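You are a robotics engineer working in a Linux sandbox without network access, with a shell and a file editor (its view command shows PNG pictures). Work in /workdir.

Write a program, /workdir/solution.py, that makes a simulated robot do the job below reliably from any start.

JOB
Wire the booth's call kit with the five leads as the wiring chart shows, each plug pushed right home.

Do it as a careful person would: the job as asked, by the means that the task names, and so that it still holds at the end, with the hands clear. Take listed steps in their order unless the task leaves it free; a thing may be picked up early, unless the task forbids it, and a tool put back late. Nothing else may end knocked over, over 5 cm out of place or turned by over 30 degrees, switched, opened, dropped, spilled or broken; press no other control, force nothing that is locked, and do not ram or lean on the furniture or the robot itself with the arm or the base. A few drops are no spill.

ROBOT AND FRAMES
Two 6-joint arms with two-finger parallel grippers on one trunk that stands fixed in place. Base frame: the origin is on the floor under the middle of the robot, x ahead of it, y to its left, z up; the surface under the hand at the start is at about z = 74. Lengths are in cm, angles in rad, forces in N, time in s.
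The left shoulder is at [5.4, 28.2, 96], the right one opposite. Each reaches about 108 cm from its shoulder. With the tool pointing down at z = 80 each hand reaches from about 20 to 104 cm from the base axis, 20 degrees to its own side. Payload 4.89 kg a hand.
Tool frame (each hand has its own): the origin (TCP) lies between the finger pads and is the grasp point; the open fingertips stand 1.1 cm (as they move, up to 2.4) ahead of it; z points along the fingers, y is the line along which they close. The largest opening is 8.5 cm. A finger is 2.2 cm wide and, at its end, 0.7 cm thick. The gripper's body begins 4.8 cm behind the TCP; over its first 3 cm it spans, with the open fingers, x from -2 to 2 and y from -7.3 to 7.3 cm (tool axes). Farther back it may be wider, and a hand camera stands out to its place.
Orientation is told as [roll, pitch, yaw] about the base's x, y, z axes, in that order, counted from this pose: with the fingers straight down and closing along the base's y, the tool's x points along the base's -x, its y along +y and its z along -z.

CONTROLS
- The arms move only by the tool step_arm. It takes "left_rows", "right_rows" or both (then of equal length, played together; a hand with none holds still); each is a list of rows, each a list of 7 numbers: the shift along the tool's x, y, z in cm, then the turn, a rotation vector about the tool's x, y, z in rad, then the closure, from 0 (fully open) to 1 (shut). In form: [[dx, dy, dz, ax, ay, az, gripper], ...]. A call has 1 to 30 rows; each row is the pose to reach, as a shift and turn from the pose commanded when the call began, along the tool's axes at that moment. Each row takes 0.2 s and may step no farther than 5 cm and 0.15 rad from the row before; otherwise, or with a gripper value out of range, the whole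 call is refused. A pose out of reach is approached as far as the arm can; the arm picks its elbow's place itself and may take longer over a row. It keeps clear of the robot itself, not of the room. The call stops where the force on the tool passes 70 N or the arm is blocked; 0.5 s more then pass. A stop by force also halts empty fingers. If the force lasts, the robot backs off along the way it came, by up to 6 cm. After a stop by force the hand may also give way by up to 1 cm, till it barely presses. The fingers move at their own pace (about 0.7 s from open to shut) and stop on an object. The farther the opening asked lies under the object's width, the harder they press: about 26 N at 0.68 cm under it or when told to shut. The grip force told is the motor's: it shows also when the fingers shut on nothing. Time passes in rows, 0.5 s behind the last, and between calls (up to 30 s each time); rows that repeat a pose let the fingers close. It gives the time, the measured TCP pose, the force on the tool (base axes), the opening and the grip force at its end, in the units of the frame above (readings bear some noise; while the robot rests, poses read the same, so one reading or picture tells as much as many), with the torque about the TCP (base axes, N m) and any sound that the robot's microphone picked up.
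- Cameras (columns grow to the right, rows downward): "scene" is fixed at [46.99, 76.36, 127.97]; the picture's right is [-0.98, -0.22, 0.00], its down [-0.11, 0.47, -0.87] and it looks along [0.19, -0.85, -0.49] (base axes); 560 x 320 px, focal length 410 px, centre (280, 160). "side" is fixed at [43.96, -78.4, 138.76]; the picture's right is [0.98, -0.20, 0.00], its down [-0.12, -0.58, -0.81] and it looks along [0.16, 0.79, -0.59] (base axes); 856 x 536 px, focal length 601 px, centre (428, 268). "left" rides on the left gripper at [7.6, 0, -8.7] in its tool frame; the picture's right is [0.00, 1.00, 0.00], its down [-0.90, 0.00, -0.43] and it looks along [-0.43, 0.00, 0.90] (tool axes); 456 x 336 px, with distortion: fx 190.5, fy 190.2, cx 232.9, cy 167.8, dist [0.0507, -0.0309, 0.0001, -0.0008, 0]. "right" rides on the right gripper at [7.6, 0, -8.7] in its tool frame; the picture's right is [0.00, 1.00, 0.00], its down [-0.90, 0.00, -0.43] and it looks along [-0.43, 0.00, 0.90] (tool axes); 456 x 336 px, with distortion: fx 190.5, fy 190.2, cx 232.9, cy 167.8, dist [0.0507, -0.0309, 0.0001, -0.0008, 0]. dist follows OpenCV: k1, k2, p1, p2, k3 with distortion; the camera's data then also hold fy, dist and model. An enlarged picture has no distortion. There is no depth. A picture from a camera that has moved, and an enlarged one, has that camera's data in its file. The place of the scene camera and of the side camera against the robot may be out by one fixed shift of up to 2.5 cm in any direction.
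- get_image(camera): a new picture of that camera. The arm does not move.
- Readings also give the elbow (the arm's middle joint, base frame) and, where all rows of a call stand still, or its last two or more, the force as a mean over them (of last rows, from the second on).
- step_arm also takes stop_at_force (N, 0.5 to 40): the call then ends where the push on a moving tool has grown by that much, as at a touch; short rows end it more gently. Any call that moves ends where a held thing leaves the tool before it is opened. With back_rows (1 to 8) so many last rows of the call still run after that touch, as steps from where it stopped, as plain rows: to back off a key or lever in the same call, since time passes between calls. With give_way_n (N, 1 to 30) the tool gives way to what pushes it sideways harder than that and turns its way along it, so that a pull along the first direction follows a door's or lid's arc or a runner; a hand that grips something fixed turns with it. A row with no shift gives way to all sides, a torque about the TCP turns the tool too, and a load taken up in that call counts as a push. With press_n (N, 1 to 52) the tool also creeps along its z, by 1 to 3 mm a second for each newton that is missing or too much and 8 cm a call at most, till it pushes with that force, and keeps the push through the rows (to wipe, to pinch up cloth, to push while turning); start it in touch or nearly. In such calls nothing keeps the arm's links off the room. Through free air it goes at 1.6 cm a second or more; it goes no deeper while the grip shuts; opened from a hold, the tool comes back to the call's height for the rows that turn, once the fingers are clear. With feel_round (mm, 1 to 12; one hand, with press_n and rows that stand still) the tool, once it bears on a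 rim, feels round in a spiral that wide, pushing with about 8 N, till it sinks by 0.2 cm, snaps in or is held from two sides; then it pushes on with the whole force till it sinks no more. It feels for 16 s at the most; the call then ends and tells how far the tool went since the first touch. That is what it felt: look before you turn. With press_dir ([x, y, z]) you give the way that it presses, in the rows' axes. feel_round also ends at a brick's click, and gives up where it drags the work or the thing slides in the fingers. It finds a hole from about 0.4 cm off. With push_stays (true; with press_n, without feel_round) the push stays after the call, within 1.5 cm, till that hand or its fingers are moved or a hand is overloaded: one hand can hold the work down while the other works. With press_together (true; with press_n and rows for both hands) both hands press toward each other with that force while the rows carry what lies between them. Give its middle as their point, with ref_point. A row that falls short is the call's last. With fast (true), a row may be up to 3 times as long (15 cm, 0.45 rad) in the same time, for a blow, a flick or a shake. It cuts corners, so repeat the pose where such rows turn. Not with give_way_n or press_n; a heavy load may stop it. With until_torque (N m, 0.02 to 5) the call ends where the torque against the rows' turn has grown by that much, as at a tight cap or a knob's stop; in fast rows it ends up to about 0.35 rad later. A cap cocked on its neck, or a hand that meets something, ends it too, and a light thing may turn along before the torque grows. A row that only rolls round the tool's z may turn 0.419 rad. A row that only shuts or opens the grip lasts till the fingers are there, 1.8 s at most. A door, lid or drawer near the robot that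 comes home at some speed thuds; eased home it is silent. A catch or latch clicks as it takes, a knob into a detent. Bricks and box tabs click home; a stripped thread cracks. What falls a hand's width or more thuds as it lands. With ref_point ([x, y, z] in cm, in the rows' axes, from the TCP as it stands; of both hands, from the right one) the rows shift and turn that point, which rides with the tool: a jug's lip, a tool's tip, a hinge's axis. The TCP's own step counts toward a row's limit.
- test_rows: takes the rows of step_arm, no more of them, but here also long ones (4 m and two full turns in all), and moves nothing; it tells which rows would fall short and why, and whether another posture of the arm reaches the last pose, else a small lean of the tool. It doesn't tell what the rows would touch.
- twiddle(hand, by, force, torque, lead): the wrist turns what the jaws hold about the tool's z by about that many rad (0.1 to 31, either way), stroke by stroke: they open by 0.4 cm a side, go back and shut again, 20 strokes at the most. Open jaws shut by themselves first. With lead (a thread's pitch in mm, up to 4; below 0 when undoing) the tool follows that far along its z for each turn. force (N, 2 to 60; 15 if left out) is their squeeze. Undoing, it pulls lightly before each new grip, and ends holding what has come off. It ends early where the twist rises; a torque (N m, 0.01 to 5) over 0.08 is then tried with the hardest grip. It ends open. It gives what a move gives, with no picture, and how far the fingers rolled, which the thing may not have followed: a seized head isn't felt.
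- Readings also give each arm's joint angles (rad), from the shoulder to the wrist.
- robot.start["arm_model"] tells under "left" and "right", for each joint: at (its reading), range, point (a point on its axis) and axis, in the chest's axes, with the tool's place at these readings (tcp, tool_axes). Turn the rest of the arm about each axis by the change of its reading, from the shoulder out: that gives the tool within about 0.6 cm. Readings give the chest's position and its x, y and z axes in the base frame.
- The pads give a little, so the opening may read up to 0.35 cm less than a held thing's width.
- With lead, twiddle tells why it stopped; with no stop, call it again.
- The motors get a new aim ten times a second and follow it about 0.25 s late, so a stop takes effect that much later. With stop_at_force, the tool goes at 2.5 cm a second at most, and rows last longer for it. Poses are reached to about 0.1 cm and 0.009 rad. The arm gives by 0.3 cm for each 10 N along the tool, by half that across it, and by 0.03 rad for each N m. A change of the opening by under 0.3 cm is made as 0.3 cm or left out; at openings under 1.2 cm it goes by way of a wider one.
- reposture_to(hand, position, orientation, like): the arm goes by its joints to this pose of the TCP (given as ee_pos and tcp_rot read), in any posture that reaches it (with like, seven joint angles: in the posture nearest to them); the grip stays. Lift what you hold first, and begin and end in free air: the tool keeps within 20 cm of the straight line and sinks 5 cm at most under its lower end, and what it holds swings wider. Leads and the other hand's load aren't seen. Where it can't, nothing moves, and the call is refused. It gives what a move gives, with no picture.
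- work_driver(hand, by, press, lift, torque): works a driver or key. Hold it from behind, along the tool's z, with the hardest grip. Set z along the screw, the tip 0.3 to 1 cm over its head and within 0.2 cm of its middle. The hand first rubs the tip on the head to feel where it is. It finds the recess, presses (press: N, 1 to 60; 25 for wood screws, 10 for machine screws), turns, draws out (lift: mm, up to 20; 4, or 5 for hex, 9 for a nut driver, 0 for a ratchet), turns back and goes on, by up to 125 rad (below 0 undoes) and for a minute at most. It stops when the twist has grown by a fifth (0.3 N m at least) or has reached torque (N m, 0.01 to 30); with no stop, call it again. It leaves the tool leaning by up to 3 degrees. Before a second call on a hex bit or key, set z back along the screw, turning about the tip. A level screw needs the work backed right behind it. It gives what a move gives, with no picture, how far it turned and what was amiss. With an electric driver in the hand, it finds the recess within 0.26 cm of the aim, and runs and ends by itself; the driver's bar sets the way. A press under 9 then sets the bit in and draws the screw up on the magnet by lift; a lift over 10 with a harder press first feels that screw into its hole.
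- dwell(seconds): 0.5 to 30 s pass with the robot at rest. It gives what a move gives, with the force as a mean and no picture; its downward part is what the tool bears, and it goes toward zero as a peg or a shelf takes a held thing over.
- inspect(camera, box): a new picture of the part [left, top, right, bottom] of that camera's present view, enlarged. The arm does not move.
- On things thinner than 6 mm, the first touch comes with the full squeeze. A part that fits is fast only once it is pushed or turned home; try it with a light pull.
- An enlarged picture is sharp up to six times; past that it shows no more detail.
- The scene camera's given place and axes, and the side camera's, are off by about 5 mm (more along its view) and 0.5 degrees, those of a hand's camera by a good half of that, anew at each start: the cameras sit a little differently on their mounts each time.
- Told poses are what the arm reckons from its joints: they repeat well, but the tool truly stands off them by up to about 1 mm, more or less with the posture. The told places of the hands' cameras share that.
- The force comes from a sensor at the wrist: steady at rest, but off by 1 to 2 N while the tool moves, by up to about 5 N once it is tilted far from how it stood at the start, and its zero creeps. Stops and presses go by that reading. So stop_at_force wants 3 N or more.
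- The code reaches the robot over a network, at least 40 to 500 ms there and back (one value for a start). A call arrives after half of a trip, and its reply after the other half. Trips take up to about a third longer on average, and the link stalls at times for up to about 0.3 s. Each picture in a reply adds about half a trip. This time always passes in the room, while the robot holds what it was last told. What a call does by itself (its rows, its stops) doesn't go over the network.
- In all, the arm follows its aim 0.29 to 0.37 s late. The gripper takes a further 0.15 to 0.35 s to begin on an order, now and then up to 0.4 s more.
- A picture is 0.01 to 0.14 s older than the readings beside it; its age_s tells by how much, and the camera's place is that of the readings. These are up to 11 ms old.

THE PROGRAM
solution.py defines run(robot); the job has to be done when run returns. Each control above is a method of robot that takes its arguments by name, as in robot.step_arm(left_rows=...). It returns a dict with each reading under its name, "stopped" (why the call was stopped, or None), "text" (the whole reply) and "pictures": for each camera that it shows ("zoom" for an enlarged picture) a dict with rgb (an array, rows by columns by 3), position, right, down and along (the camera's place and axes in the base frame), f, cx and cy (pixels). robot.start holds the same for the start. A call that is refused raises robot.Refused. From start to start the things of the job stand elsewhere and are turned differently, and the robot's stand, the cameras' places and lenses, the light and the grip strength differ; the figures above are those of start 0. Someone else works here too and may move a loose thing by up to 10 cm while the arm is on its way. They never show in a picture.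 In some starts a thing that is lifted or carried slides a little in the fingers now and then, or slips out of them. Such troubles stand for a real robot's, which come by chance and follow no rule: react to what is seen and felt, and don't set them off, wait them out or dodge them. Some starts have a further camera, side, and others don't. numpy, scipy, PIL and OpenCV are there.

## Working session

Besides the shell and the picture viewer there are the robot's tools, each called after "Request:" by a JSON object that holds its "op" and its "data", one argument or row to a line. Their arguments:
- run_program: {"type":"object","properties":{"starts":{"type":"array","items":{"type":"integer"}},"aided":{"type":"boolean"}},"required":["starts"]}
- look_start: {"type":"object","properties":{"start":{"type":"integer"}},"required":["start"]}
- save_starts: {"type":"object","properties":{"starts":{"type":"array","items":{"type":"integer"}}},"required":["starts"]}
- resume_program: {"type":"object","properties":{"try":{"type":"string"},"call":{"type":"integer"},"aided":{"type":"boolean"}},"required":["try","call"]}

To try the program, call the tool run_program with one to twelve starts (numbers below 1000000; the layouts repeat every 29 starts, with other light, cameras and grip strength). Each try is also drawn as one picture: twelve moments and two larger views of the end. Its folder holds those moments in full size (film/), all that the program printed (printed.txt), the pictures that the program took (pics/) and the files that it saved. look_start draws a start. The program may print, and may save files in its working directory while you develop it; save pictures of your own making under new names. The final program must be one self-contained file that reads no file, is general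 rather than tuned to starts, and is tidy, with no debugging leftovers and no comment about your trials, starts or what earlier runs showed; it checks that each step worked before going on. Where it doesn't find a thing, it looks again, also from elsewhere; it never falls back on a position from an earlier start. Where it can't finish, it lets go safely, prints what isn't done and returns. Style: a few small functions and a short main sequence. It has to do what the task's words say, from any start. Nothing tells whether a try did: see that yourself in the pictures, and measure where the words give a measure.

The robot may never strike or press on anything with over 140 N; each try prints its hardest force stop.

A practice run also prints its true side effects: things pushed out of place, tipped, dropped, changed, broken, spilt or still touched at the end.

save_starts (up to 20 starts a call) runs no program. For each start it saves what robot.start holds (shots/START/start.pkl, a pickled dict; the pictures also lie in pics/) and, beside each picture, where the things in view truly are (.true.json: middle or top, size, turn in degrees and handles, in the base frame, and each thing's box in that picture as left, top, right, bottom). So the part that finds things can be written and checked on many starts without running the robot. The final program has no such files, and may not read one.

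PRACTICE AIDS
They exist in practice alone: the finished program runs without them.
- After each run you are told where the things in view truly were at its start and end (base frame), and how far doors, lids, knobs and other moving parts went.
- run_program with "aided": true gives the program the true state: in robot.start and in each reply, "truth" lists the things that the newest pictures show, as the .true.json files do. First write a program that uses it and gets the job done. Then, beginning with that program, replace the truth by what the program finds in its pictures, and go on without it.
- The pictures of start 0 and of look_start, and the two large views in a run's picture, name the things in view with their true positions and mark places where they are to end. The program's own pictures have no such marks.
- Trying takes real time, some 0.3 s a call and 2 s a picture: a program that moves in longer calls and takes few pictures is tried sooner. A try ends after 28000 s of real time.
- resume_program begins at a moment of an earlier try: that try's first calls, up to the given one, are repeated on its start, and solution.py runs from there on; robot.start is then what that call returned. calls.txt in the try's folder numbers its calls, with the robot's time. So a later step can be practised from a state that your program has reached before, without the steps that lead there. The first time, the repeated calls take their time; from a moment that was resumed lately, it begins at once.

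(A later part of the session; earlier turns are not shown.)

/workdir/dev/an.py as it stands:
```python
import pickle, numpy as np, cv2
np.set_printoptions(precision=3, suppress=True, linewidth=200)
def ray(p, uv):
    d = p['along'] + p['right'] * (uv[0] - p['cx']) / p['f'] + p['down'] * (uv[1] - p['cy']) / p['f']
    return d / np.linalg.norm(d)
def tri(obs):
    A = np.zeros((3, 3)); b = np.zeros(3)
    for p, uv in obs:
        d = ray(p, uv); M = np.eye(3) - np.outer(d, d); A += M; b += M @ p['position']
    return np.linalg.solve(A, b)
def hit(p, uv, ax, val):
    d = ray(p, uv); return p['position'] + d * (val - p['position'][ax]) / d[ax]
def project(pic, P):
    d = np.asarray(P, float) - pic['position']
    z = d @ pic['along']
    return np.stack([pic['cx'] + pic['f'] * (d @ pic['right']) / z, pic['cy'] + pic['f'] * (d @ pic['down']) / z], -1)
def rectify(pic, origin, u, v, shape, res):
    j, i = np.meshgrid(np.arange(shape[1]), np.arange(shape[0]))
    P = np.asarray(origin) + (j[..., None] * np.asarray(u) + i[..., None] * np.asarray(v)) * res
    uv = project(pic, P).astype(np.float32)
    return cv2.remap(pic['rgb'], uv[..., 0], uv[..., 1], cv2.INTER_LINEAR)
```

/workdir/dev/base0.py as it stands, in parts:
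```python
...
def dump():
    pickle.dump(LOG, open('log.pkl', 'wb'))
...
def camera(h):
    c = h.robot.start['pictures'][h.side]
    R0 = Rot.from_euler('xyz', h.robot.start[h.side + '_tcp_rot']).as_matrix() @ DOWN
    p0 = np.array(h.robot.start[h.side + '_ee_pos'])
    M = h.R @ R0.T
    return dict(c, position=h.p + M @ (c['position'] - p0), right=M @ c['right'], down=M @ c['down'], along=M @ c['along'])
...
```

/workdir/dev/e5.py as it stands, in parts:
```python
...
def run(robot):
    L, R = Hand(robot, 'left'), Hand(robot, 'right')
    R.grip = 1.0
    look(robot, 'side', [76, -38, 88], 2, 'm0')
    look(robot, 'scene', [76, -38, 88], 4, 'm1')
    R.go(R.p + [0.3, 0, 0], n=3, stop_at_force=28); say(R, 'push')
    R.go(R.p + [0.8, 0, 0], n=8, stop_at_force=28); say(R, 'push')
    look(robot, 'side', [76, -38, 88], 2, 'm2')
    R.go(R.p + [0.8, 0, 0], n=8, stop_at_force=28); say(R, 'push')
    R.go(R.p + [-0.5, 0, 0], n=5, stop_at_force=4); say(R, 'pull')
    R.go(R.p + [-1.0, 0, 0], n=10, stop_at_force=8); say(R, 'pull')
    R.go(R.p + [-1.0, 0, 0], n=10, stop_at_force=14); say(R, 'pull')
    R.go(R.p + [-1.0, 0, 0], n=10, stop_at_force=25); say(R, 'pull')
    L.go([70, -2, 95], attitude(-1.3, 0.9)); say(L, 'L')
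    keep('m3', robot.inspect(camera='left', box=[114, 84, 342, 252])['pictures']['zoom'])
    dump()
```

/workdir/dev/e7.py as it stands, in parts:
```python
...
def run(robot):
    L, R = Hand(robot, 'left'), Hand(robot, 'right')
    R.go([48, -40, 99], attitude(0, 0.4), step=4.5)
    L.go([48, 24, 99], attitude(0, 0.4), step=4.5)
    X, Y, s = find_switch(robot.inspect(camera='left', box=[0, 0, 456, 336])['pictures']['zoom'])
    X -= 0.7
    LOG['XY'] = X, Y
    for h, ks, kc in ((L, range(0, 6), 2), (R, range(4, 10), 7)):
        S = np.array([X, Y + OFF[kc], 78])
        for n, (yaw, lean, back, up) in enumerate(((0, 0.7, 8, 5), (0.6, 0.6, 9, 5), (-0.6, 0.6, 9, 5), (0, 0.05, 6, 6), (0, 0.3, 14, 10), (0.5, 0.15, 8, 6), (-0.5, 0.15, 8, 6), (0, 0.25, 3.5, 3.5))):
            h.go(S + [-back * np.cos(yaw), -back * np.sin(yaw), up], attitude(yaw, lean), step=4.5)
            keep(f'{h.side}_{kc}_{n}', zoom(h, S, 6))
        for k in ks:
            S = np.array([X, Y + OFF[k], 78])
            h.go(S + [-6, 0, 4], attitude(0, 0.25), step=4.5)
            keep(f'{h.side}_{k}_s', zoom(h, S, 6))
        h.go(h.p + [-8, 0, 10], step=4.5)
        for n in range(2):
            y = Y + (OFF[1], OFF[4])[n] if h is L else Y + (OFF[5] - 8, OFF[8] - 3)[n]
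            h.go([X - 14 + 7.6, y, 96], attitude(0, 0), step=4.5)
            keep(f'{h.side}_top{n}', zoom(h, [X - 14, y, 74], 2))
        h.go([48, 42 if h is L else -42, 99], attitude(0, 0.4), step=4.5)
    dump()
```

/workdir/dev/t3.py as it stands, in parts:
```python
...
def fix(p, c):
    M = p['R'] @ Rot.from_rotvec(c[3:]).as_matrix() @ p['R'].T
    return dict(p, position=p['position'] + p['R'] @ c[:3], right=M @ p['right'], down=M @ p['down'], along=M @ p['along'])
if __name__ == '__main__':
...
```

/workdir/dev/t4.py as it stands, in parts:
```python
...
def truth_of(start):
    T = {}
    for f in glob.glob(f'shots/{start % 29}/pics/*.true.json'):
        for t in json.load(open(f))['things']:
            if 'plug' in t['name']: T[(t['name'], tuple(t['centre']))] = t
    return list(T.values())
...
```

```bash
cd /workdir; cat > dev/main.py <<'EOF'
"""Wire the booth's call kit: five leads, ten plugs, each pushed home until it snaps.

The hand cameras find the sockets and the loose plugs. Lengths are in cm, in the base frame.
"""
from collections import Counter, namedtuple

import cv2
import numpy as np
from scipy.optimize import least_squares
from scipy.spatial.transform import Rotation

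Lead = namedtuple('Lead', 'width height nose mouth')
Plug = namedtuple('Plug', 'colour centre yaw score')
Grasp = namedtuple('Grasp', 'point yaw lean width')

# Each lead's plug (the body's width and height, the nose's length) and its sockets' mouth.
LEADS = {
    'blue': Lead(1.5, 1.3, 1.3, (1.3, 0.9)),
    'red': Lead(1.2, 1.2, 1.0, (0.65, 0.65)),
    'black': Lead(2.1, 1.2, 0.9, (1.5, 0.56)),
    'green': Lead(1.7, 1.1, 0.9, (1.31, 0.56)),
    'yellow': Lead(1.1, 1.1, 1.4, (0.45, 0.45)),
}
# The wiring chart, from left to right along the kit, with each socket's distance from the switch.
CHART = [
    ('SUPPLY: OUT', 'red', 12.0), ('SWITCH: LAN', 'blue', 0.0),
    ('HUB: POWER', 'red', -11.6), ('HUB: LAN', 'blue', -16.2),
    ('HUB: SCREEN', 'black', -20.8), ('HUB: USB', 'green', -25.4),
    ('SCREEN: VIDEO', 'black', -36.5), ('SPEAKER: USB', 'green', -47.0),
    ('SPEAKER: MIC', 'yellow', -52.0), ('MIC: OUT', 'yellow', -62.0),
]
TABLE = 74.0          # rough height of the table
SOCKET_RISE = 4.0     # the sockets' height over the table
BODY = 3.0            # length of a plug's body
CABLE = 0.4           # thickness of a cable
BITE = 0.3            # the pads take a plug this far behind its body's middle
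LEAN = 0.2            # the fingers lean forward, which keeps the gripper off the devices
FINGERTIP = 2.4       # how far the nearly shut fingertips stand ahead of the TCP
HALF_PAD = 1.1
ROUNDS = 60
X, Y, Z = np.eye(3)
DOWN = np.diag([-1.0, 1.0, -1.0])
# Corners of the nearly shut gripper and of its camera, in the tool frame.
HULL = np.array([(x, side * y, z) for side in (1, -1) for x, y, z in (
    (-1.4, 3.6, -2), (1.4, 3.6, -2), (-2, 3, -4.8), (-1, 5.5, -4.8), (1, 5.5, -4.8),
    (-1, 6.5, -6.6), (1, 6.5, -6.6), (-3.8, 2, -8), (-7, 2, -12), (10, 2, -8))])


class GiveUp(Exception):
    """The job cannot be carried on."""


# ---------------------------------------------------------------- geometry

def attitude(yaw=0.0, lean=0.0):
    """Tool axes with the fingers down, leaning forward by `lean`, facing `yaw`."""
    return Rotation.from_euler('yz', [-lean, yaw]).as_matrix() @ DOWN


def heading(yaw):
    return np.stack([np.cos(yaw), np.sin(yaw), np.zeros_like(yaw)], -1)


def wrap(angle):
    return (angle + np.pi) % (2 * np.pi) - np.pi


def ramp(value, low, high):
    return np.clip((value - low) / (high - low), 0, 1)


def steps(low, high, step):
    return np.linspace(low, high, max(1, round((high - low) / step)) + 1)


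def patch(along, across, step=0.15):
    """Points (along, across) that fill a rectangle."""
    return np.stack(np.meshgrid(steps(*along, step), steps(*across, step)), -1).reshape(-1, 2)


def flanks(along, across, step=0.15):
    """A rectangle of points together with its mirror image on the other side of the axis."""
    points = patch(along, across, step)
    return np.vstack([points, points * (1, -1)])


def lay(points, centre, yaw):
    """Level points (along, across) placed at one or many centres and yaws."""
    ahead, left = heading(yaw)[..., None, :], heading(yaw + np.pi / 2)[..., None, :]
    return centre[..., None, :] + points[:, :1] * ahead + points[:, 1:] * left


def sheet(origin, down, right, rows, columns):
    """A grid of points: `rows` along the direction `down`, `columns` along `right`."""
    return origin + rows[:, None, None] * down + columns[None, :, None] * right


# ---------------------------------------------------------------- pictures

class View:
    """A hand camera's picture with its pose; `mount` corrects how the camera sits on the hand."""

    def __init__(self, picture, mount):
        self.picture = picture
        self.position, self.axes = self.pose(mount)
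        self.light = np.log(cv2.GaussianBlur(picture['rgb'].astype(np.float32), (0, 0), 0.6) + 6)
        self.maps = {}

    def pose(self, mount):
        axes = np.column_stack([self.picture[name] for name in ('right', 'down', 'along')])
        return (self.picture['position'] + axes @ mount[:3],
                axes @ Rotation.from_rotvec(mount[3:]).as_matrix())

    def project(self, points, mount=None):
        position, axes = (self.position, self.axes) if mount is None else self.pose(mount)
        local = (points - position) @ axes
        return local[..., :2] / local[..., 2:] * self.picture['f'] + (self.picture['cx'], self.picture['cy'])

    def sample(self, image, points, outside=0.0):
        """The image's values where these points in space appear."""
        pixels = self.project(points).astype(np.float32)
        grid = pixels.reshape(-1, pixels.shape[-2], 2)
        values = cv2.remap(image.astype(np.float32, copy=False), grid, None, cv2.INTER_LINEAR, borderValue=outside)
        return values.reshape(pixels.shape[:-1])

    def tints(self):
        """Redness and blueness, which shadows leave nearly unchanged."""
        return self.light[..., 0] - self.light[..., 1], self.light[..., 2] - self.light[..., 1]

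    def classify(self, table_tint, distance):
        """Make maps of how much each pixel looks like each lead, and like anything but the table."""
        red, blue = (tint - zero for tint, zero in zip(self.tints(), table_tint))
        grey = self.light.mean(2)
        size = int(3.5 * self.picture['f'] / distance) | 1
        dark = cv2.morphologyEx(grey, cv2.MORPH_CLOSE, np.ones((size, size))) - grey
        maps = {
            'red': ramp(red, 0.25, 0.45),
            'green': ramp(-red, 0.18, 0.36) * ramp(-blue, -0.15, 0.0),
            'blue': ramp(blue - red, 0.5, 0.75),
            'yellow': ramp(-blue, 0.2, 0.4) * ramp(red, -0.2, -0.05),
        }
        coloured = np.max(list(maps.values()), axis=0)
        maps['black'] = ramp(blue, 0.08, 0.17) * ramp(dark, 0.1, 0.25) * (1 - coloured)
        maps['busy'] = np.maximum.reduce([coloured, maps['black'], ramp(blue, 0.15, 0.25)])
        self.maps = maps
        return self

    def share(self, name, points):
        return self.sample(self.maps[name], points, outside=float(name == 'busy'))


# ---------------------------------------------------------------- the hands

class Hand:
    """One arm, moved to poses in the base frame, with its camera."""

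    def __init__(self, robot, side, sounds):
        self.robot, self.side, self.sounds = robot, side, sounds
        self.sign = 1 if side == 'left' else -1
        self.opening = 8.5
        self.mount = np.zeros(6)
        self.table_tint = None
        self.face, self.table = None, TABLE
        self.read(robot.start)
        self.aim, self.aim_axes = self.position, self.axes
        self.lens = robot.start['pictures'][side]
        self.lens_position = self.axes.T @ (self.lens['position'] - self.position)
        self.lens_axes = self.axes.T @ np.column_stack([self.lens[name] for name in ('right', 'down', 'along')])

    def read(self, reply):
        self.position = np.array(reply[f'{self.side}_ee_pos'], float)
        self.axes = Rotation.from_euler('xyz', reply[f'{self.side}_tcp_rot']).as_matrix() @ DOWN
        self.force = np.array(reply[f'{self.side}_ft_force'], float)
        self.width = reply[f'{self.side}_grip_width']
        self.stopped = reply['stopped']
        self.listen(reply)

    def listen(self, reply):
        for line in reply['text'].splitlines():
            if line.startswith('heard'):
                self.sounds.update(sound for sound in ('snap', 'pop') if sound in line)

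    def go(self, position=None, axes=None, opening=None, step=4.5, guard=None):
        """Move straight to a pose, stopping at a force of `guard`; tell whether it was reached."""
        position = self.aim if position is None else np.asarray(position, float)
        axes = self.aim_axes if axes is None else axes
        self.opening = self.opening if opening is None else opening
        shift = self.aim_axes.T @ (position - self.aim)
        turn = Rotation.from_matrix(self.aim_axes.T @ axes).as_rotvec()
        count = int(np.clip(np.ceil(max(np.linalg.norm(shift) / step, np.linalg.norm(turn) / 0.13)), 1, 30))
        closure = 1 - self.opening / 8.5
        rows = [[*map(float, shift * k / count), *map(float, turn * k / count), closure] for k in range(1, count + 1)]
        options = {'stop_at_force': guard} if guard else {}
        self.read(self.robot.step_arm(**{f'{self.side}_rows': rows}, **options))
        self.aim, self.aim_axes = (self.position, self.axes) if self.stopped else (position, axes)
        return not self.stopped and np.linalg.norm(self.position - position) < 0.5

    def fly(self, position, axes=None, **options):
        """A move through free air, after which the commanded pose is trimmed toward the measured one."""
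        arrived = self.go(position, axes, **options)
        trim = 0.3 if arrived else 1.0
        error = Rotation.from_matrix(self.axes @ self.aim_axes.T).as_rotvec()
        self.aim = self.aim + trim * (self.position - self.aim)
        self.aim_axes = Rotation.from_rotvec(trim * error).as_matrix() @ self.aim_axes
        return arrived

    def spare_reach(self, position, axes):
        wrist = position - 24.2 * axes[:, 2]
        return 91.0 - np.linalg.norm(wrist - (6.0, 42.0 * self.sign, 96.0))

    def photo(self, target, zoom):
        """An enlarged picture, centred as nearly as may be on a point."""
        local = self.lens_axes.T @ (self.axes.T @ (target - self.position) - self.lens_position)
        size = np.array(self.lens['rgb'].shape[1::-1])
        half = size / (2 * zoom)
        middle = np.clip(local[:2] / local[2] * self.lens['f'] + (self.lens['cx'], self.lens['cy']), half, size - half)
        reply = self.robot.inspect(camera=self.side, box=[round(v) for v in (*(middle - half), *(middle + half))])
        self.listen(reply)
        view = View(reply['pictures']['zoom'], self.mount)
        return view.classify(self.table_tint, np.linalg.norm(local)) if self.table_tint else view

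    def look_down(self, x, y, height, target, zoom):
        """Bring the camera over (x, y), or as far forward as the arm reaches, and take a picture."""
        position = np.array([x, y, self.table + height]) - DOWN @ self.lens_position
        while self.spare_reach(position, DOWN) < 1 and position[0] > 40:
            position[0] -= 1
        self.fly(position, DOWN)
        return self.photo(target, zoom)


def make_room(hand, other, *ys):
    """Take the other hand out of the way of work at these y."""
    edge = min(hand.sign * y for y in ys) - 26
    if hand.sign * other.position[1] > edge:
        other.fly([min(other.position[0], 60), hand.sign * edge, max(other.position[2], TABLE + 25)], DOWN)


# ---------------------------------------------------------------- the sockets

class Socket:
    def __init__(self, name, colour, offset):
        self.name, self.colour, self.offset = name, colour, offset
        self.place = {}       # the middle of its mouth, as each hand has measured it
        self.done = False

    @property
    def y(self):
        return np.mean([place[1] for place in self.place.values()])


def find_switch(view):
    """The middle of the blue switch's front at the sockets' height, or None."""
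    xs, ys = steps(45, 105, 0.2), steps(-20, 65, 0.2)
    points = sheet(TABLE * Z, X, Y, xs, ys)
    red, blue = view.tints()
    blueness = view.sample(blue - red, points)
    lit = view.sample(view.light.mean(2), points) > np.median(view.light)
    blueness = ramp(blueness - np.median(blueness[lit]), 0.4, 0.7)
    foot = np.zeros((40, 62), np.float32)
    foot[20:, 10:52], foot[:20, 10:52] = 1, -1
    foot[20:26, :10] = foot[20:26, 52:] = -2
    score = cv2.filter2D(blueness, -1, foot / (20 * 42))
    row, column = np.unravel_index(score.argmax(), score.shape)
    return np.array([xs[row] - 0.8, ys[column], TABLE + SOCKET_RISE]) if score.max() > 0.5 else None


def find_kit(left, right):
    """Look for the switch from one place after another."""
    for x, y in ((48, 24), (52, 10), (44, 38), (58, 24), (50, -5)):
        make_room(left, right, y)
        left.fly([x, y, TABLE + 25], attitude(0, 0.4))
        switch = find_switch(left.photo(left.position, 1))
        if switch is not None:
            return switch
    raise GiveUp('the kit was not found')


def find_mouth(view, guess, mouth, reach):
    """The pixel of the bright-rimmed mouth that lies within `reach` of the guess, or None."""
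    pitch, (width, height) = 0.02, mouth
    span = steps(-reach - 0.9, reach + 0.9, pitch)
    front = view.sample(view.light.mean(2), sheet(guess, Z, Y, span, span))
    v, u = np.mgrid[-45:46, -45:46] * pitch
    edge = np.hypot(u, v) - width / 2 if width == height else np.maximum(abs(u) - width / 2, abs(v) - height / 2)
    rim, hole = np.exp(-((edge - 0.03) / 0.025) ** 2), np.exp(-((edge + 0.06) / 0.04) ** 2)
    u, v = u / width, v / height
    score = 1.0
    for side in (u >= abs(v), -u >= abs(v), v >= abs(u), -v >= abs(u)):
        kernel = rim * side / rim[side].sum() - hole * side / hole[side].sum()
        score = score * np.clip(cv2.filter2D(front, -1, kernel)[45:-45, 45:-45], 0, None) ** 0.25
    if score.max() < 0.25:
        return None
    rows, columns = np.indices(score.shape)
    row, column = np.unravel_index(score.argmax(), score.shape)
    weight = np.clip(score - 0.8 * score.max(), 0, None) * (np.hypot(rows - row, columns - column) < 8)
    up, left = (np.average(span[45:-45][index], weights=weight) for index in (rows, columns))
    return view.project(guess + up * Z + left * Y)


def adjust(sightings, sockets, switch):
    """The camera's mounting and the sockets' places that best explain all sightings."""
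    def places(values):
        return {s: switch + values[6:9] + (s.offset + slack) * Y for s, slack in zip(sockets, values[9:])}

    def misfit(values):
        place = places(values)
        errors = [(view.project(place[s], values[:6]) - pixel) / 2.0 for s, view, pixel in sightings]
        return np.concatenate([*errors, values / spread])

    spread = np.array([0.3] * 3 + [0.006] * 3 + [1.0, 1.0, 0.1] + [0.15] * len(sockets))
    fit = least_squares(misfit, np.zeros(len(spread)), x_scale=spread, loss='soft_l1', f_scale=2)
    return fit.x[:6], places(fit.x)


def survey(hand, other, sockets, switch):
    """Calibrate the hand's camera on one socket, then measure every socket on the hand's side."""
    mine = [s for s in sockets if hand.sign * (switch[1] + s.offset) > -12][::hand.sign]
    key = next(s for s in mine[2:] if s.colour in ('blue', 'green'))
    places = {s: switch + s.offset * Y for s in mine}
    make_room(hand, other, places[mine[-1]][1])
    hand.fly(places[key] + (-14, 0, 16), attitude(0, 0.4))
    sightings = []

    def sight(socket, yaw, lean, back, up):
        nonlocal places
        hand.fly(places[socket] - back * heading(yaw) + up * Z, attitude(yaw, lean))
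        view = hand.photo(places[socket], 6)
        pixel = find_mouth(view, places[socket], LEADS[socket.colour].mouth, 1.5 if len(sightings) < 3 else 1.0)
        if pixel is not None:
            sightings.append((socket, view, pixel))
            hand.mount, places = adjust(sightings, mine, switch)
        return pixel is not None

    stances = ((0, 0.7, 9, 5), (0.6, 0.5, 9, 5), (-0.6, 0.5, 9, 5), (0, 0.3, 14, 10), (0, 0.05, 6, 6))
    if sum(sight(key, *stance) for stance in stances) < 4:
        raise GiveUp(f'the socket {key.name} was not found')
    for socket in mine[::-1]:
        if not any(sight(socket, *stance) for stance in ((0, 0.25, 6, 4), *stances)):
            raise GiveUp(f'the socket {socket.name} was not found')
    for socket in mine:
        socket.place[hand.side] = places[socket]
    hand.face, hand.table = places[key][0], places[key][2] - SOCKET_RISE
    hand.fly(hand.position + (-6, 0, 16))


def learn_table_tint(hand, y):
    """Take the table's own tint, against which the leads' colours are judged."""
    middle = np.array([hand.face - 15, y, hand.table])
    view = hand.look_down(hand.face - 20, y, 45, middle, 2)
    points = lay(patch((-12, 12), (-15, 15), 0.5), middle, np.array(0.0))
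    hand.table_tint = [float(np.median(view.sample(tint, points))) for tint in view.tints()]


# ---------------------------------------------------------------- finding plugs

def plug_scores(view, colour, centres, yaws, face):
    """How well a plug with its cable behind it fits the picture, at each centre and yaw."""
    half, end = LEADS[colour].width / 2, BODY / 2
    parts = ((1.0, patch((0.1 - end, end - 0.1), (0.1 - half, half - 0.1), 0.2)),
             (0.3, patch((-end - 2.0, -end - 0.2), (-0.08, 0.08), 0.2)),
             (-0.6, flanks((-end, end), (half + 0.1, half + 0.5), 0.2)),
             (-0.2, flanks((-end - 1.0, -end - 0.1), (0.5, half + 0.3), 0.2)),
             (-0.2, patch((end + 0.1, end + 2.2), (-half, half), 0.2)))
    score = 0.0
    for weight, points in parts:
        points = lay(points, centres, yaws)
        score = score + weight * (view.share(colour, points) * (points[..., 0] < face)).mean(-1)
    return score / 1.3


def fit_plug(view, colour, centre, face):
    """The plug that fits best near a point, found on ever finer grids."""
    yaw = 0.0
    for along, across, turn in (((1.2, 0.3), (0.6, 0.3), (np.pi, 0.17)), ((0.5, 0.1), (0.3, 0.1), (0.2, 0.04)),
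                                ((0.3, 0.05), (0.15, 0.05), (0.08, 0.02))):
        shifts, slides, yaws = (grid.ravel() for grid in np.meshgrid(
            *(steps(-span, span, step) for span, step in (along, across, turn))))
        yaws = yaws + yaw
        centres = centre + shifts[:, None] * heading(yaws) + slides[:, None] * heading(yaws + np.pi / 2)
        scores = plug_scores(view, colour, centres, yaws, face)
        weight = ramp(scores, scores.max() - 0.015, scores.max()) * (abs(yaws - yaws[scores.argmax()]) < 0.3)
        centre, yaw = np.average(centres, 0, weight), np.average(yaws, 0, weight)
    return Plug(colour, centre, wrap(yaw), scores.max())


def find_plugs(view, colour, hand, xs, ys):
    """All plugs of a colour that lie on this part of the table, the likeliest first."""
    lead = LEADS[colour]
    points = sheet((hand.table + lead.height / 2) * Z, X, Y, steps(*xs, 0.15), steps(*ys, 0.15))
    blob = cv2.GaussianBlur(view.share(colour, points) * (points[..., 0] < hand.face - 0.2), (0, 0), lead.width * 2.5)
    plugs = []
    for _ in range(5):
        peak = points[np.unravel_index(blob.argmax(), blob.shape)]
        if blob.max() < 0.45:
            break
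        plug = fit_plug(view, colour, peak, hand.face - 0.2)
        for centre in (peak, plug.centre):
            blob[np.linalg.norm(points - centre, axis=-1) < 1.8] = 0
        if plug.score > 0.5:
            plugs.append(plug)
    return distinct(plugs)


def distinct(plugs):
    kept = []
    for plug in sorted(plugs, key=lambda plug: -plug.score):
        if all(other.colour != plug.colour or np.linalg.norm(other.centre - plug.centre) > 1.5 for other in kept):
            kept.append(plug)
    return kept


def overview(hands, sockets, attempt):
    """The loose plugs, each with how hemmed in it is; later attempts look from other places."""
    wanted = Counter(s.colour for s in sockets if not s.done)
    middle = (sockets[0].y + sockets[-1].y) / 2
    back, aside, height = ((20, 24, 45), (14, 32, 34), (24, 14, 34), (28, 24, 40))[attempt % 4]
    crowding = {}
    for hand, other in (hands, hands[::-1]):
        y = middle + hand.sign * aside
        make_room(hand, other, y)
        view = hand.look_down(hand.face - back, y, height, np.array([hand.face - 15, y, hand.table]), 2)
        for colour in wanted:
            for plug in find_plugs(view, colour, hand, (hand.face - 34, hand.face - 0.5), (y - 28, y + 28)):
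                crowding[id(plug)] = plug, hindrance(view, plug_grasp(plug), colour, hand, sockets)
    plugs = distinct([plug for plug, _ in crowding.values()])
    return [crowding[id(plug)] for colour, count in wanted.items()
            for plug in [plug for plug in plugs if plug.colour == colour][:count]]


def close_look(hand, plug):
    """The plug seen again from right above it, and that picture."""
    x, y, _ = plug.centre
    view = hand.look_down(min(x - 2, hand.face - 7), y, 30, plug.centre - 2.5 * heading(plug.yaw), 2.5)
    seen = find_plugs(view, plug.colour, hand, (x - 3, min(x + 3, hand.face - 0.5)), (y - 3, y + 3))
    return min(seen, key=lambda other: np.linalg.norm(other.centre - plug.centre), default=None), view


# ---------------------------------------------------------------- grasps

def plug_grasp(plug):
    """The grasp with which a plug can be pushed into its socket."""
    return Grasp(plug.centre - BITE * heading(plug.yaw), plug.yaw, LEAN, LEADS[plug.colour].width)


def grasp_pose(grasp, table):
    """The tool's pose with the fingertips just on the table, either side of the grasp's point."""
    axes = attitude(grasp.yaw, grasp.lean)
    tip = np.array([*grasp.point[:2], table + HALF_PAD * np.sin(grasp.lean)])
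    return tip - FINGERTIP * axes[:, 2], axes


def hindrance(view, grasp, colour, hand, sockets):
    """Above 1 where the gripper would meet the kit, else the share of other things under the fingers."""
    position, axes = grasp_pose(grasp, hand.table)
    hull = position + HULL @ axes.T
    intrusion = max(hull[:, 0] - hand.face + np.where(hull[:, 2] < hand.table + 11.5, 0.2, -2.0))
    for socket in sockets:
        if socket.done:
            gap = np.hypot(max(0, hand.face - 5 - grasp.point[0]), socket.y - grasp.point[1])
            intrusion = max(intrusion, 3.2 + grasp.width / 2 - gap)
    if intrusion > 0:
        return 1 + intrusion
    half, length = grasp.width / 2, (-HALF_PAD - 0.15, HALF_PAD + 0.15)
    beside = view.share('busy', lay(flanks(length, (half + 0.3, half + 1.15), 0.1), grasp.point, grasp.yaw))
    spine = lay(patch((-1.5, 2.0), (-0.1, 0.1), 0.1), grasp.point, grasp.yaw)
    across = sum(view.share(name, spine) for name in LEADS if name not in (colour, 'black'))
    return beside.mean() + 0.5 * across.mean()


def trace_cable(view, plug):
    """Points and forward headings along the plug's cable, a centimetre apart."""
    point, yaw = plug.centre - (BODY / 2 + 1) * heading(plug.yaw), plug.yaw
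    point[2] -= 0.2
    turns = steps(-0.4, 0.4, 0.04)
    core, sides = patch((-2.0, -0.2), (-0.1, 0.1), 0.1), flanks((-2.0, -0.2), (0.3, 0.4), 0.1)
    for _ in range(10):
        fit = [view.share(plug.colour, lay(part, point, yaw + turns)).mean(-1) for part in (core, sides)]
        best = np.argmax(fit[0] - 0.5 * fit[1] - 0.2 * abs(turns))
        if fit[0][best] < 0.3:
            return
        yaw = yaw + turns[best]
        point = point - heading(yaw)
        yield point, wrap(yaw)


def spare_grasps(view, plug):
    """Other places, on the body and along the cable, by which a plug can be moved."""
    for back in (0.3, 1.2, 2.0):
        yield Grasp(plug.centre - back * heading(plug.yaw), plug.yaw, 0.0, LEADS[plug.colour].width)
    for point, yaw in list(trace_cable(view, plug))[1:]:
        yield Grasp(point, yaw, 0.0, CABLE)


def take(hand, grasp):
    """Come down over the grasp and shut; tell whether the fingers hold a thing of the right width."""
    position, axes = grasp_pose(grasp, hand.table)
    if not hand.fly(position + 7 * Z, axes, opening=grasp.width + 0.8):
        return False
    hand.fly(position + 4.5 * Z)
    hand.go(position + 1.2 * Z, step=0.5, guard=5)
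    if not hand.stopped:
        hand.go(position + (0.1 if grasp.lean else 0.02) * Z, step=0.2, guard=3.5)
    if hand.position[2] > position[2] + (0.3 if grasp.lean else 0.55):
        return False
    hand.go(opening=0.0)
    return abs(hand.width - grasp.width) < 0.17 if grasp.lean else hand.width > 0.15


def let_go(hand):
    """Open a little and rise clear of the table and the kit."""
    if hand.opening == 0:
        hand.go(opening=max(hand.width, CABLE) + 0.8)
    hand.go(hand.position + (-0.3, 0, 3), step=1.0)
    hand.fly([min(hand.position[0], hand.face - 5), hand.position[1], max(hand.position[2], hand.table + 20)])


def free_spot(view, plug, hand, near):
    """Where, close to `near`, a plug can be laid down with room for the fingers."""
    spots = sheet(plug.centre[2] * Z, X, Y, steps(hand.face - 24, hand.face - 9, 1), steps(-9, 9, 1) + near[1])
    spots = spots.reshape(-1, 3)
    room = lay(patch((-3.5, 3.5), (-2.6, 2.6), 0.25), spots, np.zeros(len(spots)))
    clutter = (view.share('busy', room) - 0.7 * view.share(plug.colour, room)).mean(-1)
    return spots[np.argmin(clutter + 0.002 * np.linalg.norm(spots - near, axis=1))]


def move_clear(hand, plug, view, sockets):
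    """Draw a hemmed-in plug back from under what crosses it and lay it down in the open."""
    options = []
    for grasp in spare_grasps(view, plug):
        turned = grasp if abs(grasp.yaw) < 2.0 else grasp._replace(yaw=wrap(grasp.yaw + np.pi))
        reach = np.linalg.norm(grasp.point - plug.centre)
        options.append((hindrance(view, turned, plug.colour, hand, sockets) + 0.004 * reach, reach, grasp, turned))
    cost, reach, grasp, turned = min(options, key=lambda option: option[0])
    if cost > 1:
        return
    x, y, _ = plug.centre
    spot = free_spot(hand.look_down(hand.face - 20, y, 36, np.array([hand.face - 15, y, hand.table]), 2),
                     plug, hand, plug.centre - 3 * heading(plug.yaw))
    if take(hand, turned):
        drop = hand.position[2] - grasp_pose(turned, hand.table)[0][2] + 0.1
        hand.go(hand.position - (reach + 3) * heading(grasp.yaw) + 1.5 * Z, step=0.5, guard=6)
        hand.go(hand.position + 4.5 * Z, step=0.5, guard=6)
        yaw = np.clip(turned.yaw - grasp.yaw, -1.6, 1.6)
        position, axes = grasp_pose(Grasp(spot - reach * heading(yaw - turned.yaw + grasp.yaw), yaw, 0.0, 0.0), hand.table)
        hand.go(position + (1, 0, 6), axes, step=0.8, guard=6)
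        hand.go([hand.position[0] - 1, hand.position[1], position[2] + drop], step=0.5, guard=4)
    let_go(hand)


# ---------------------------------------------------------------- plugging in

def plug_ends(hand, colour, seat):
    """Where along the held plug's axis its body is seen to begin and end, or None."""
    lead = LEADS[colour]
    centre = hand.position + hand.axes @ seat
    ahead = hand.axes @ attitude(0, LEAN).T @ X
    view = hand.photo(centre, 4)
    along = steps(-4, 4, 0.02)
    across = steps(0.05 - lead.width / 2, lead.width / 2 - 0.05, 0.02)
    filled = view.share(colour, sheet(centre, ahead, hand.axes[:, 1], along, across)).mean(1)
    body = np.flatnonzero(filled > 0.8)
    return along[body[[0, -1]]] if len(body) > 20 else None


def push_home(hand, home):
    """Push a plug that has entered its socket, a little harder each time, until it snaps."""
    snaps, rest = hand.sounds['snap'], hand.force[0]
    for beyond in steps(0.0, 1.2, 0.15):
        hand.go([home[0] + beyond, hand.aim[1], hand.aim[2]], step=0.15)
        if hand.sounds['snap'] > snaps or hand.stopped or rest - hand.force[0] > 26 or hand.position[0] > home[0] + 0.35:
            break
    hand.go([hand.position[0] - 0.05, hand.aim[1], hand.aim[2]], step=0.3)
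    return hand.sounds['snap'] > snaps


def insert(hand, home, nose):
    """Feel for the socket's mouth with the nose, then push the plug home."""
    axes = attitude(0, LEAN)
    for left, up in ((0, 0), (0, 0.2), (0, -0.2), (0.18, 0), (-0.18, 0), (0, 0.4), (0, -0.4)):
        line = home + (0, left, up)
        hand.fly(line - (nose + 0.6) * X, axes, step=0.6)
        hand.go(line - 0.2 * X, axes, step=0.12, guard=8)
        if hand.width < 0.5:
            return False
        if hand.position[0] > home[0] - nose + 0.27:
            return push_home(hand, home)
        hand.go(hand.position - 0.5 * X, step=0.3)
    return False


def lay_down(hand, height):
    """Take the held plug back from the kit and set it on the table."""
    hand.go([min(hand.position[0], hand.face - 11), *hand.position[1:]], step=0.5, guard=8)
    hand.go([*hand.position[:2], height + 0.1], step=0.5, guard=4)


def connect(hand, plug, socket):
    """Pick a plug up and push it home in the socket; tell whether it snapped in."""
    lead, axes = LEADS[plug.colour], attitude(0, LEAN)
    if not take(hand, plug_grasp(plug)):
        return False
    height = hand.position[2]
    seat = hand.axes.T @ (plug.centre - hand.position)
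    seat[1] = 0
    home = socket.place[hand.side] - BODY / 2 * X - axes @ seat
    first = plug_ends(hand, plug.colour, seat)
    hand.go([min(hand.position[0], hand.face - 6), hand.position[1], home[2] + 2.5], step=0.5, guard=6)
    carried = hand.go(home + (-lead.nose - 5, 0, 2.5), axes, step=0.8, guard=6)
    last = plug_ends(hand, plug.colour, seat)
    if hand.width < lead.width - 0.3:
        return False
    if carried and insert(hand, home, lead.nose):
        return True
    lay_down(hand, height)
    return False


def socket_for(plug, plugs, sockets):
    """The left plug of a lead goes to its left socket, so that the cable isn't twisted."""
    free = [s for s in sockets if s.colour == plug.colour and not s.done]
    mates = [other for other in plugs if other.colour == plug.colour and other is not plug]
    if mates:
        return free[0] if plug.centre[1] > mates[0].centre[1] else free[-1]
    return min(free, key=lambda s: abs(s.y - plug.centre[1]))


def hands_for(hands, plug, socket):
    """The hand that reaches both the plug and the socket best, and the other one."""
    def spare(hand):
        if hand.side not in socket.place:
            return -np.inf
        return min(hand.spare_reach(*grasp_pose(plug_grasp(plug), hand.table)),
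                   hand.spare_reach(socket.place[hand.side], attitude(0, LEAN)))
    return sorted(hands, key=spare, reverse=True)


def work_on_next_plug(hands, sockets, seen, setbacks):
    """Plug in the freest plug nearest to the kit, or else move a hemmed-in one into the open."""
    plug, _ = min(seen, key=lambda item: 30 * (item[1] > 0.04) + 8 * setbacks[item[0].colour] - item[0].centre[0])
    socket = socket_for(plug, [other for other, _ in seen], sockets)
    hand, other = hands_for(hands, plug, socket)
    make_room(hand, other, plug.centre[1], socket.y)
    setbacks[socket.colour] += 1
    plug, view = close_look(hand, plug)
    if plug is None:
        return
    if hindrance(view, plug_grasp(plug), plug.colour, hand, sockets) > 0.03 or abs(plug.yaw) > 1.9:
        move_clear(hand, plug, view, sockets)
        return
    socket.done = connect(hand, plug, socket)
    let_go(hand)
    if socket.done:
        setbacks[socket.colour] = 0


def wire(hands, sockets):
    setbacks, misses = Counter(), 0
    for _ in range(ROUNDS):
        if all(s.done for s in sockets):
            return
        seen = overview(hands, sockets, misses)
        misses = 0 if seen else misses + 1
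        if misses > 4:
            raise GiveUp('no more loose plugs were found')
        if seen:
            work_on_next_plug(hands, sockets, seen, setbacks)


def run(robot):
    sounds = Counter()
    hands = left, right = Hand(robot, 'left', sounds), Hand(robot, 'right', sounds)
    sockets = [Socket(*entry) for entry in CHART]
    try:
        switch = find_kit(left, right)
        for hand, other, y in ((left, right, switch[1]), (right, left, switch[1] - 48)):
            survey(hand, other, sockets, switch)
            learn_table_tint(hand, y)
        wire(hands, sockets)
    except (GiveUp, robot.Refused) as reason:
        print('Stopped:', reason)
    missing = [f'{s.colour} plug in {s.name}' for s in sockets if not s.done]
    print('Not done: ' + '; '.join(missing) if missing else 'All ten plugs are home.')
EOF
cat > dev/wrap.py <<'EOF'


# ======== development logging
import pickle as _pk, time as _time, inspect as _insp
np.set_printoptions(precision=2, suppress=True, linewidth=200)
_LOG, _N, _T0, _CALLS = [], [0], [0.0], [0]
_FILE = open('trace.txt', 'w')
def _p(*a):
    print(f'[{_CALLS[0]} {_T0[0]:.0f}s]', *a, file=_FILE, flush=True)
def _short(v):
    if isinstance(v, Plug): return f'{v.colour}({v.centre[0]:.2f},{v.centre[1]:.2f},{np.degrees(v.yaw):.0f};{v.score:.2f})'
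    if isinstance(v, Grasp): return f'G({v.point[0]:.1f},{v.point[1]:.1f},{np.degrees(v.yaw):.0f},l{v.lean},w{v.width})'
    if isinstance(v, Hand): return v.side
    if isinstance(v, Socket): return v.name
    if isinstance(v, View): return f'#{getattr(v, "n", "")}'
    if isinstance(v, (float, np.floating)): return f'{v:.3f}'
    if isinstance(v, (list, tuple)):
        return '' if len(v) == 10 and isinstance(v[0], Socket) else '[' + ' '.join(map(_short, v)) + ']'
    return str(v)
def _trace(name, args=True):
    if name not in globals(): return
    f = globals()[name]
    def g(*a, **k):
        if args == 2: _p('>', name, *map(_short, a))
        r = f(*a, **k)
        if name == 'hindrance' and _insp.stack()[1].function in ('overview', 'move_clear', '<listcomp>'): return r
        _p(name, *(map(_short, a) if args == 1 else ()), '->', _short(r))
        return r
    globals()[name] = g
for _n in ('overview', 'find_kit'): _trace(_n, 0)
for _n in ('close_look', 'hindrance', 'free_spot', 'plug_ends', 'plug_gap', 'take', 'push_home', 'insert'): _trace(_n, 1)
for _n in ('connect', 'move_clear', 'lay_down', 'check_sockets', 'push_again', 'roll_flat'): _trace(_n, 2)
_photo = Hand.photo
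def _ph(self, target, zoom):
    v = _photo(self, target, zoom)
    st = [s.function for s in _insp.stack()[1:5]]
    who = next(s for s in st if s not in ('look_down', 'g', '<genexpr>'))
    v.n = _N[0]; _N[0] += 1
    cv2.imwrite(f'{v.n:03d}_{who}.png', v.picture['rgb'][..., ::-1])
    _LOG.append(dict(n=v.n, who=who, side=self.side, pic={k: x for k, x in v.picture.items() if k != 'rgb'}, mount=self.mount.copy(), tint=self.table_tint, face=self.face, table=self.table, target=np.array(target), tcp=self.position, axes=self.axes, width=self.width, truth=_TRUTH[0], call=_CALLS[0]))
    if who == 'plug_ends' and _TRUTH[0]:
        t = min((t for t in _TRUTH[0] if 'plug' in t['name']), key=lambda t: np.linalg.norm(t['centre'] - target))
        _p('   truth', v.n, t['name'], np.array(t['centre']) - target, t['yaw'] + 90, t['tilt'], t['foot_top_z'])
    if len(_LOG) % 10 == 0: _pk.dump(_LOG, open('log.pkl', 'wb'))
    return v
Hand.photo = _ph
_TRUTH = [None]
class _Proxy:
    def __init__(s, r): s._r = r; s.start = r.start; s.Refused = r.Refused
    def __getattr__(s, name):
        def call(**k):
            r = getattr(s._r, name)(**k)
            _CALLS[0] += 1; _T0[0] = r.get('time_s', _T0[0]); _TRUTH[0] = r.get('truth')
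            extra = [l[:110] for l in r['text'].split('\n') if not l.startswith(('left', 'right', 'chest', 'time', 'truth', 'stops so far')) and 'times; it has' not in l and 'by as much as was asked' not in l]
            if name == 'step_arm':
                side = 'left' if 'left_rows' in k else 'right'
                who = [s.function for s in _insp.stack()[2:5] if s.function not in ('fly', 'g')][0]
                if extra or r['stopped'] or who in ('push_home', 'insert'):
                    _p('     ', who, side[0], r[side + '_ee_pos'], r[side + '_tcp_rot'], 'F', r[side + '_ft_force'], 'w', r[side + '_grip_width'], r[side + '_grip_force'], 'STOP' if r['stopped'] else '', *extra)
            elif any('heard' in l for l in extra): _p('     ', name, *extra)
            return r
        return call
_survey = survey
def survey(hand, other, sockets, switch):
    _survey(hand, other, sockets, switch)
    _p('survey', hand.side, hand.mount[:3], np.degrees(hand.mount[3:]), f'face {hand.face:.2f} table {hand.table:.2f}', np.array([s.place[hand.side][1] - s.offset for s in sockets if hand.side in s.place]))
_run = run
def run(robot):
    t = _time.time()
    try:
        _run(_Proxy(robot))
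        for cam in ('side', 'scene'):
            if cam in robot.start['pictures']:
                cv2.imwrite('end.png', robot.get_image(camera=cam)['pictures'][cam]['rgb'][..., ::-1]); break
    finally:
        _pk.dump(_LOG, open('log.pkl', 'wb'))
        _p('real time', round(_time.time() - t))
EOF
cat > dev/t5.py <<'EOF'
import sys, glob, time, pickle; sys.path.insert(0, 'dev')
from main import *
from t4 import truth_of
from types import SimpleNamespace as NS
np.set_printoptions(precision=2, suppress=True, linewidth=200)
for d in sorted(glob.glob('runs/009_*')):
    A = pickle.load(open(d + '/log.pkl', 'rb')); T = truth_of(int(d.split('start')[1]))
    face = round((A['XY'][0] - 76.5) / 5) * 5 + 76.5
    for name, p in A.items():
        if 'top' not in name: continue
        t0 = time.time()
        v = View(p, np.zeros(6)); v.classify([np.median(t) for t in v.tints()], 30)
        h = NS(face=face, table=74.0); y = p['position'][1]; out = []
        for c in LEADS:
            for pl in find_plugs(v, c, h, (face - 30, face - .5), (y - 20, y + 20)):
                t = min((t for t in T if t['name'].startswith(c)), key=lambda t: np.linalg.norm(t['centre'] - pl.centre))
                yaw = np.radians(t['yaw'] + 90); c0 = np.array(t['centre']) + heading(yaw) * (0.5 - LEADS[c].nose / 2)
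                out.append(f"{c[:3]}{(pl.centre - c0)[:2]} {np.degrees(wrap(pl.yaw - yaw)):.0f} s{pl.score:.2f} h{hindrance(v, plug_grasp(pl), c, h, []):.2f}")
        print(d[-2:], name, *out, f'{time.time() - t0:.1f}s')
for d in sorted(glob.glob('runs/008_*')):
    A = pickle.load(open(d + '/log.pkl', 'rb')); print(find_switch(View(A['o_left'], np.zeros(6))), end=' ')
EOF
python3 dev/t5.py
```

```text
31 left_top0 blu[0.22 0.26] 0 s0.98 h0.00 blu[0.35 0.33] -2 s0.97 h0.02 red[0.15 0.04] 1 s0.95 h0.00 red[0.19 0.15] 0 s0.95 h0.00 2.5s
31 left_top1 blu[0.29 0.22] 0 s0.98 h0.00 blu[0.17 0.06] 1 s0.79 h0.09 bla[0.4  0.46] -2 s0.82 h0.00 bla[0.35 0.28] 1 s0.82 h0.00 gre[0.23 0.4 ] -1 s0.93 h0.04 2.6s
31 right_top0 bla[ 0.14 -0.37] 1 s0.88 h0.00 bla[ 0.04 -0.22] -1 s0.83 h0.00 gre[-0.16 -0.25] -0 s0.99 h0.09 gre[-0.14 -0.04] -2 s0.96 h0.01 2.5s
31 right_top1 blu[ 13.95 -59.33] 25 s0.63 h1.29 gre[-0.03 -0.46] -0 s0.97 h0.00 yel[-0.06 -0.39] -0 s0.96 h0.00 yel[-0.21 -0.19] -1 s0.96 h0.00 2.6s
39 left_top0 blu[ 0.31 -0.03] -1 s0.99 h0.00 blu[ 0.18 -0.17] -3 s0.90 h0.55 red[0.22 0.2 ] -0 s0.95 h0.00 red[0.43 0.25] 2 s0.80 h0.16 bla[ 0.22 -0.12] -2 s0.92 h0.00 2.9s
39 left_top1 blu[0.32 0.22] 0 s0.99 h0.00 blu[0.36 0.31] 1 s0.85 h0.08 bla[0.35 0.36] 3 s0.95 h0.00 bla[0.28 0.18] -1 s0.89 h0.00 gre[0.24 0.2 ] -2 s0.80 h0.54 3.4s
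39 right_top0 blu[ 0.22 -0.33] 5 s0.63 h0.50 bla[ 0.17 -0.  ] 3 s0.92 h0.00 gre[ 0.12 -0.17] -0 s0.99 h0.00 gre[ 0.17 -0.2 ] -1 s0.93 h0.02 2.2s
39 right_top1 gre[ 0.08 -0.16] 0 s0.97 h0.00 yel[ 0.15 -0.2 ] -1 s0.97 h0.00 yel[ 0.05 -0.12] 0 s0.97 h0.00 2.6s
43 left_top0 blu[-0.14 -0.58] 0 s0.98 h0.00 blu[-0.04 -0.56] -0 s0.79 h0.05 red[-0.11 -0.58] 1 s0.96 h0.00 red[-0.09 -0.55] 1 s0.96 h0.00 1.8s
43 left_top1 blu[-0.01 -0.48] -0 s0.98 h0.00 blu[-0.13 -0.55] 2 s0.96 h0.03 bla[ 0.26 -0.42] -0 s0.81 h0.00 bla[ 0.28 -0.41] 1 s0.79 h0.00 gre[-0.04 -0.44] -0 s0.98 h0.00 gre[ 0.01 -0.47] -1 s0.95 h0.01 3.4s
43 right_top0 bla[0.26 0.39] 4 s0.88 h0.00 bla[0.32 0.13] -1 s0.87 h0.00 gre[0.17 0.1 ] -0 s0.99 h0.00 gre[0.14 0.26] 1 s0.96 h0.01 2.5s
43 right_top1 blu[  7.01 -58.62] -54 s0.56 h1.38 bla[-10.93 -40.97] -12 s0.56 h0.50 yel[ 0.17 -0.02] 0 s0.97 h0.00 yel[ 0.13 -0.12] -1 s0.95 h0.00 1.4s
44 left_top0 blu[0.15 0.23] 1 s0.97 h0.00 blu[0.13 0.22] -1 s0.97 h0.00 red[-0.03  0.3 ] 1 s0.96 h0.00 red[-0.01  0.21] -0 s0.96 h0.00 1.9s
44 left_top1 blu[0.1  0.29] 1 s0.97 h0.00 bla[0.3  0.16] -3 s0.83 h0.00 bla[0.17 0.26] 0 s0.83 h0.00 1.6s
44 right_top0 bla[0.36 0.11] 2 s0.93 h0.00 bla[ 0.34 -0.08] -2 s0.91 h0.00 gre[ 0.28 -0.06] -1 s0.99 h0.06 gre[ 0.14 -0.06] -1 s0.92 h0.01 2.9s
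44 right_top1 blu[  5.77 -61.64] -5 s0.70 h1.26 gre[ 0.23 -0.  ] 0 s0.97 h0.00 gre[0.39 0.02] 3 s0.83 h0.22 yel[0.17 0.01] 0 s0.97 h0.00 yel[0.15 0.05] -1 s0.96 h0.00 2.0s
49 left_top0 blu[0.17 0.2 ] -1 s0.99 h0.00 blu[0.04 0.05] -3 s0.94 h0.02 red[0.3 0.6] 1 s0.97 h0.00 red[-0.23  0.04] -0 s0.92 h1.78 2.0s
49 left_top1 blu[0.18 0.42] 0 s0.99 h0.00 blu[0.33 0.61] 3 s0.80 h0.34 bla[0.23 0.05] -2 s0.86 h0.00 bla[0.33 0.17] -0 s0.85 h0.00 gre[-0.08  0.13] -3 s0.76 h0.21 2.0s
49 right_top0 bla[0.25 0.27] 4 s0.91 h0.00 bla[0.28 0.25] 1 s0.88 h0.00 gre[0.17 0.25] -0 s0.99 h0.01 gre[0.29 0.3 ] -0 s0.91 h1.13 2.3s
49 right_top1 blu[  7.57 -59.01] 9 s0.75 h1.24 gre[0.16 0.25] 0 s0.98 h1.04 yel[0.15 0.22] 1 s0.97 h0.00 yel[0.16 0.22] -1 s0.95 h0.00 yel[-1.79  0.11] -178 s0.67 h6.28 2.5s
[71.4 29.2 78. ] [71.6 19.2 78. ] [70.4 19.2 78. ] [65.8 24.4 78. ] [76.6 13.6 78. ] [66.6 34.4 78. ] [66.6 18.4 78. ] [87. 14. 78.] [82.4 29.4 78. ] [86.  18.8 78. ] [71.4 13.6 78. ] [66.6 24.4 78. ] 
```

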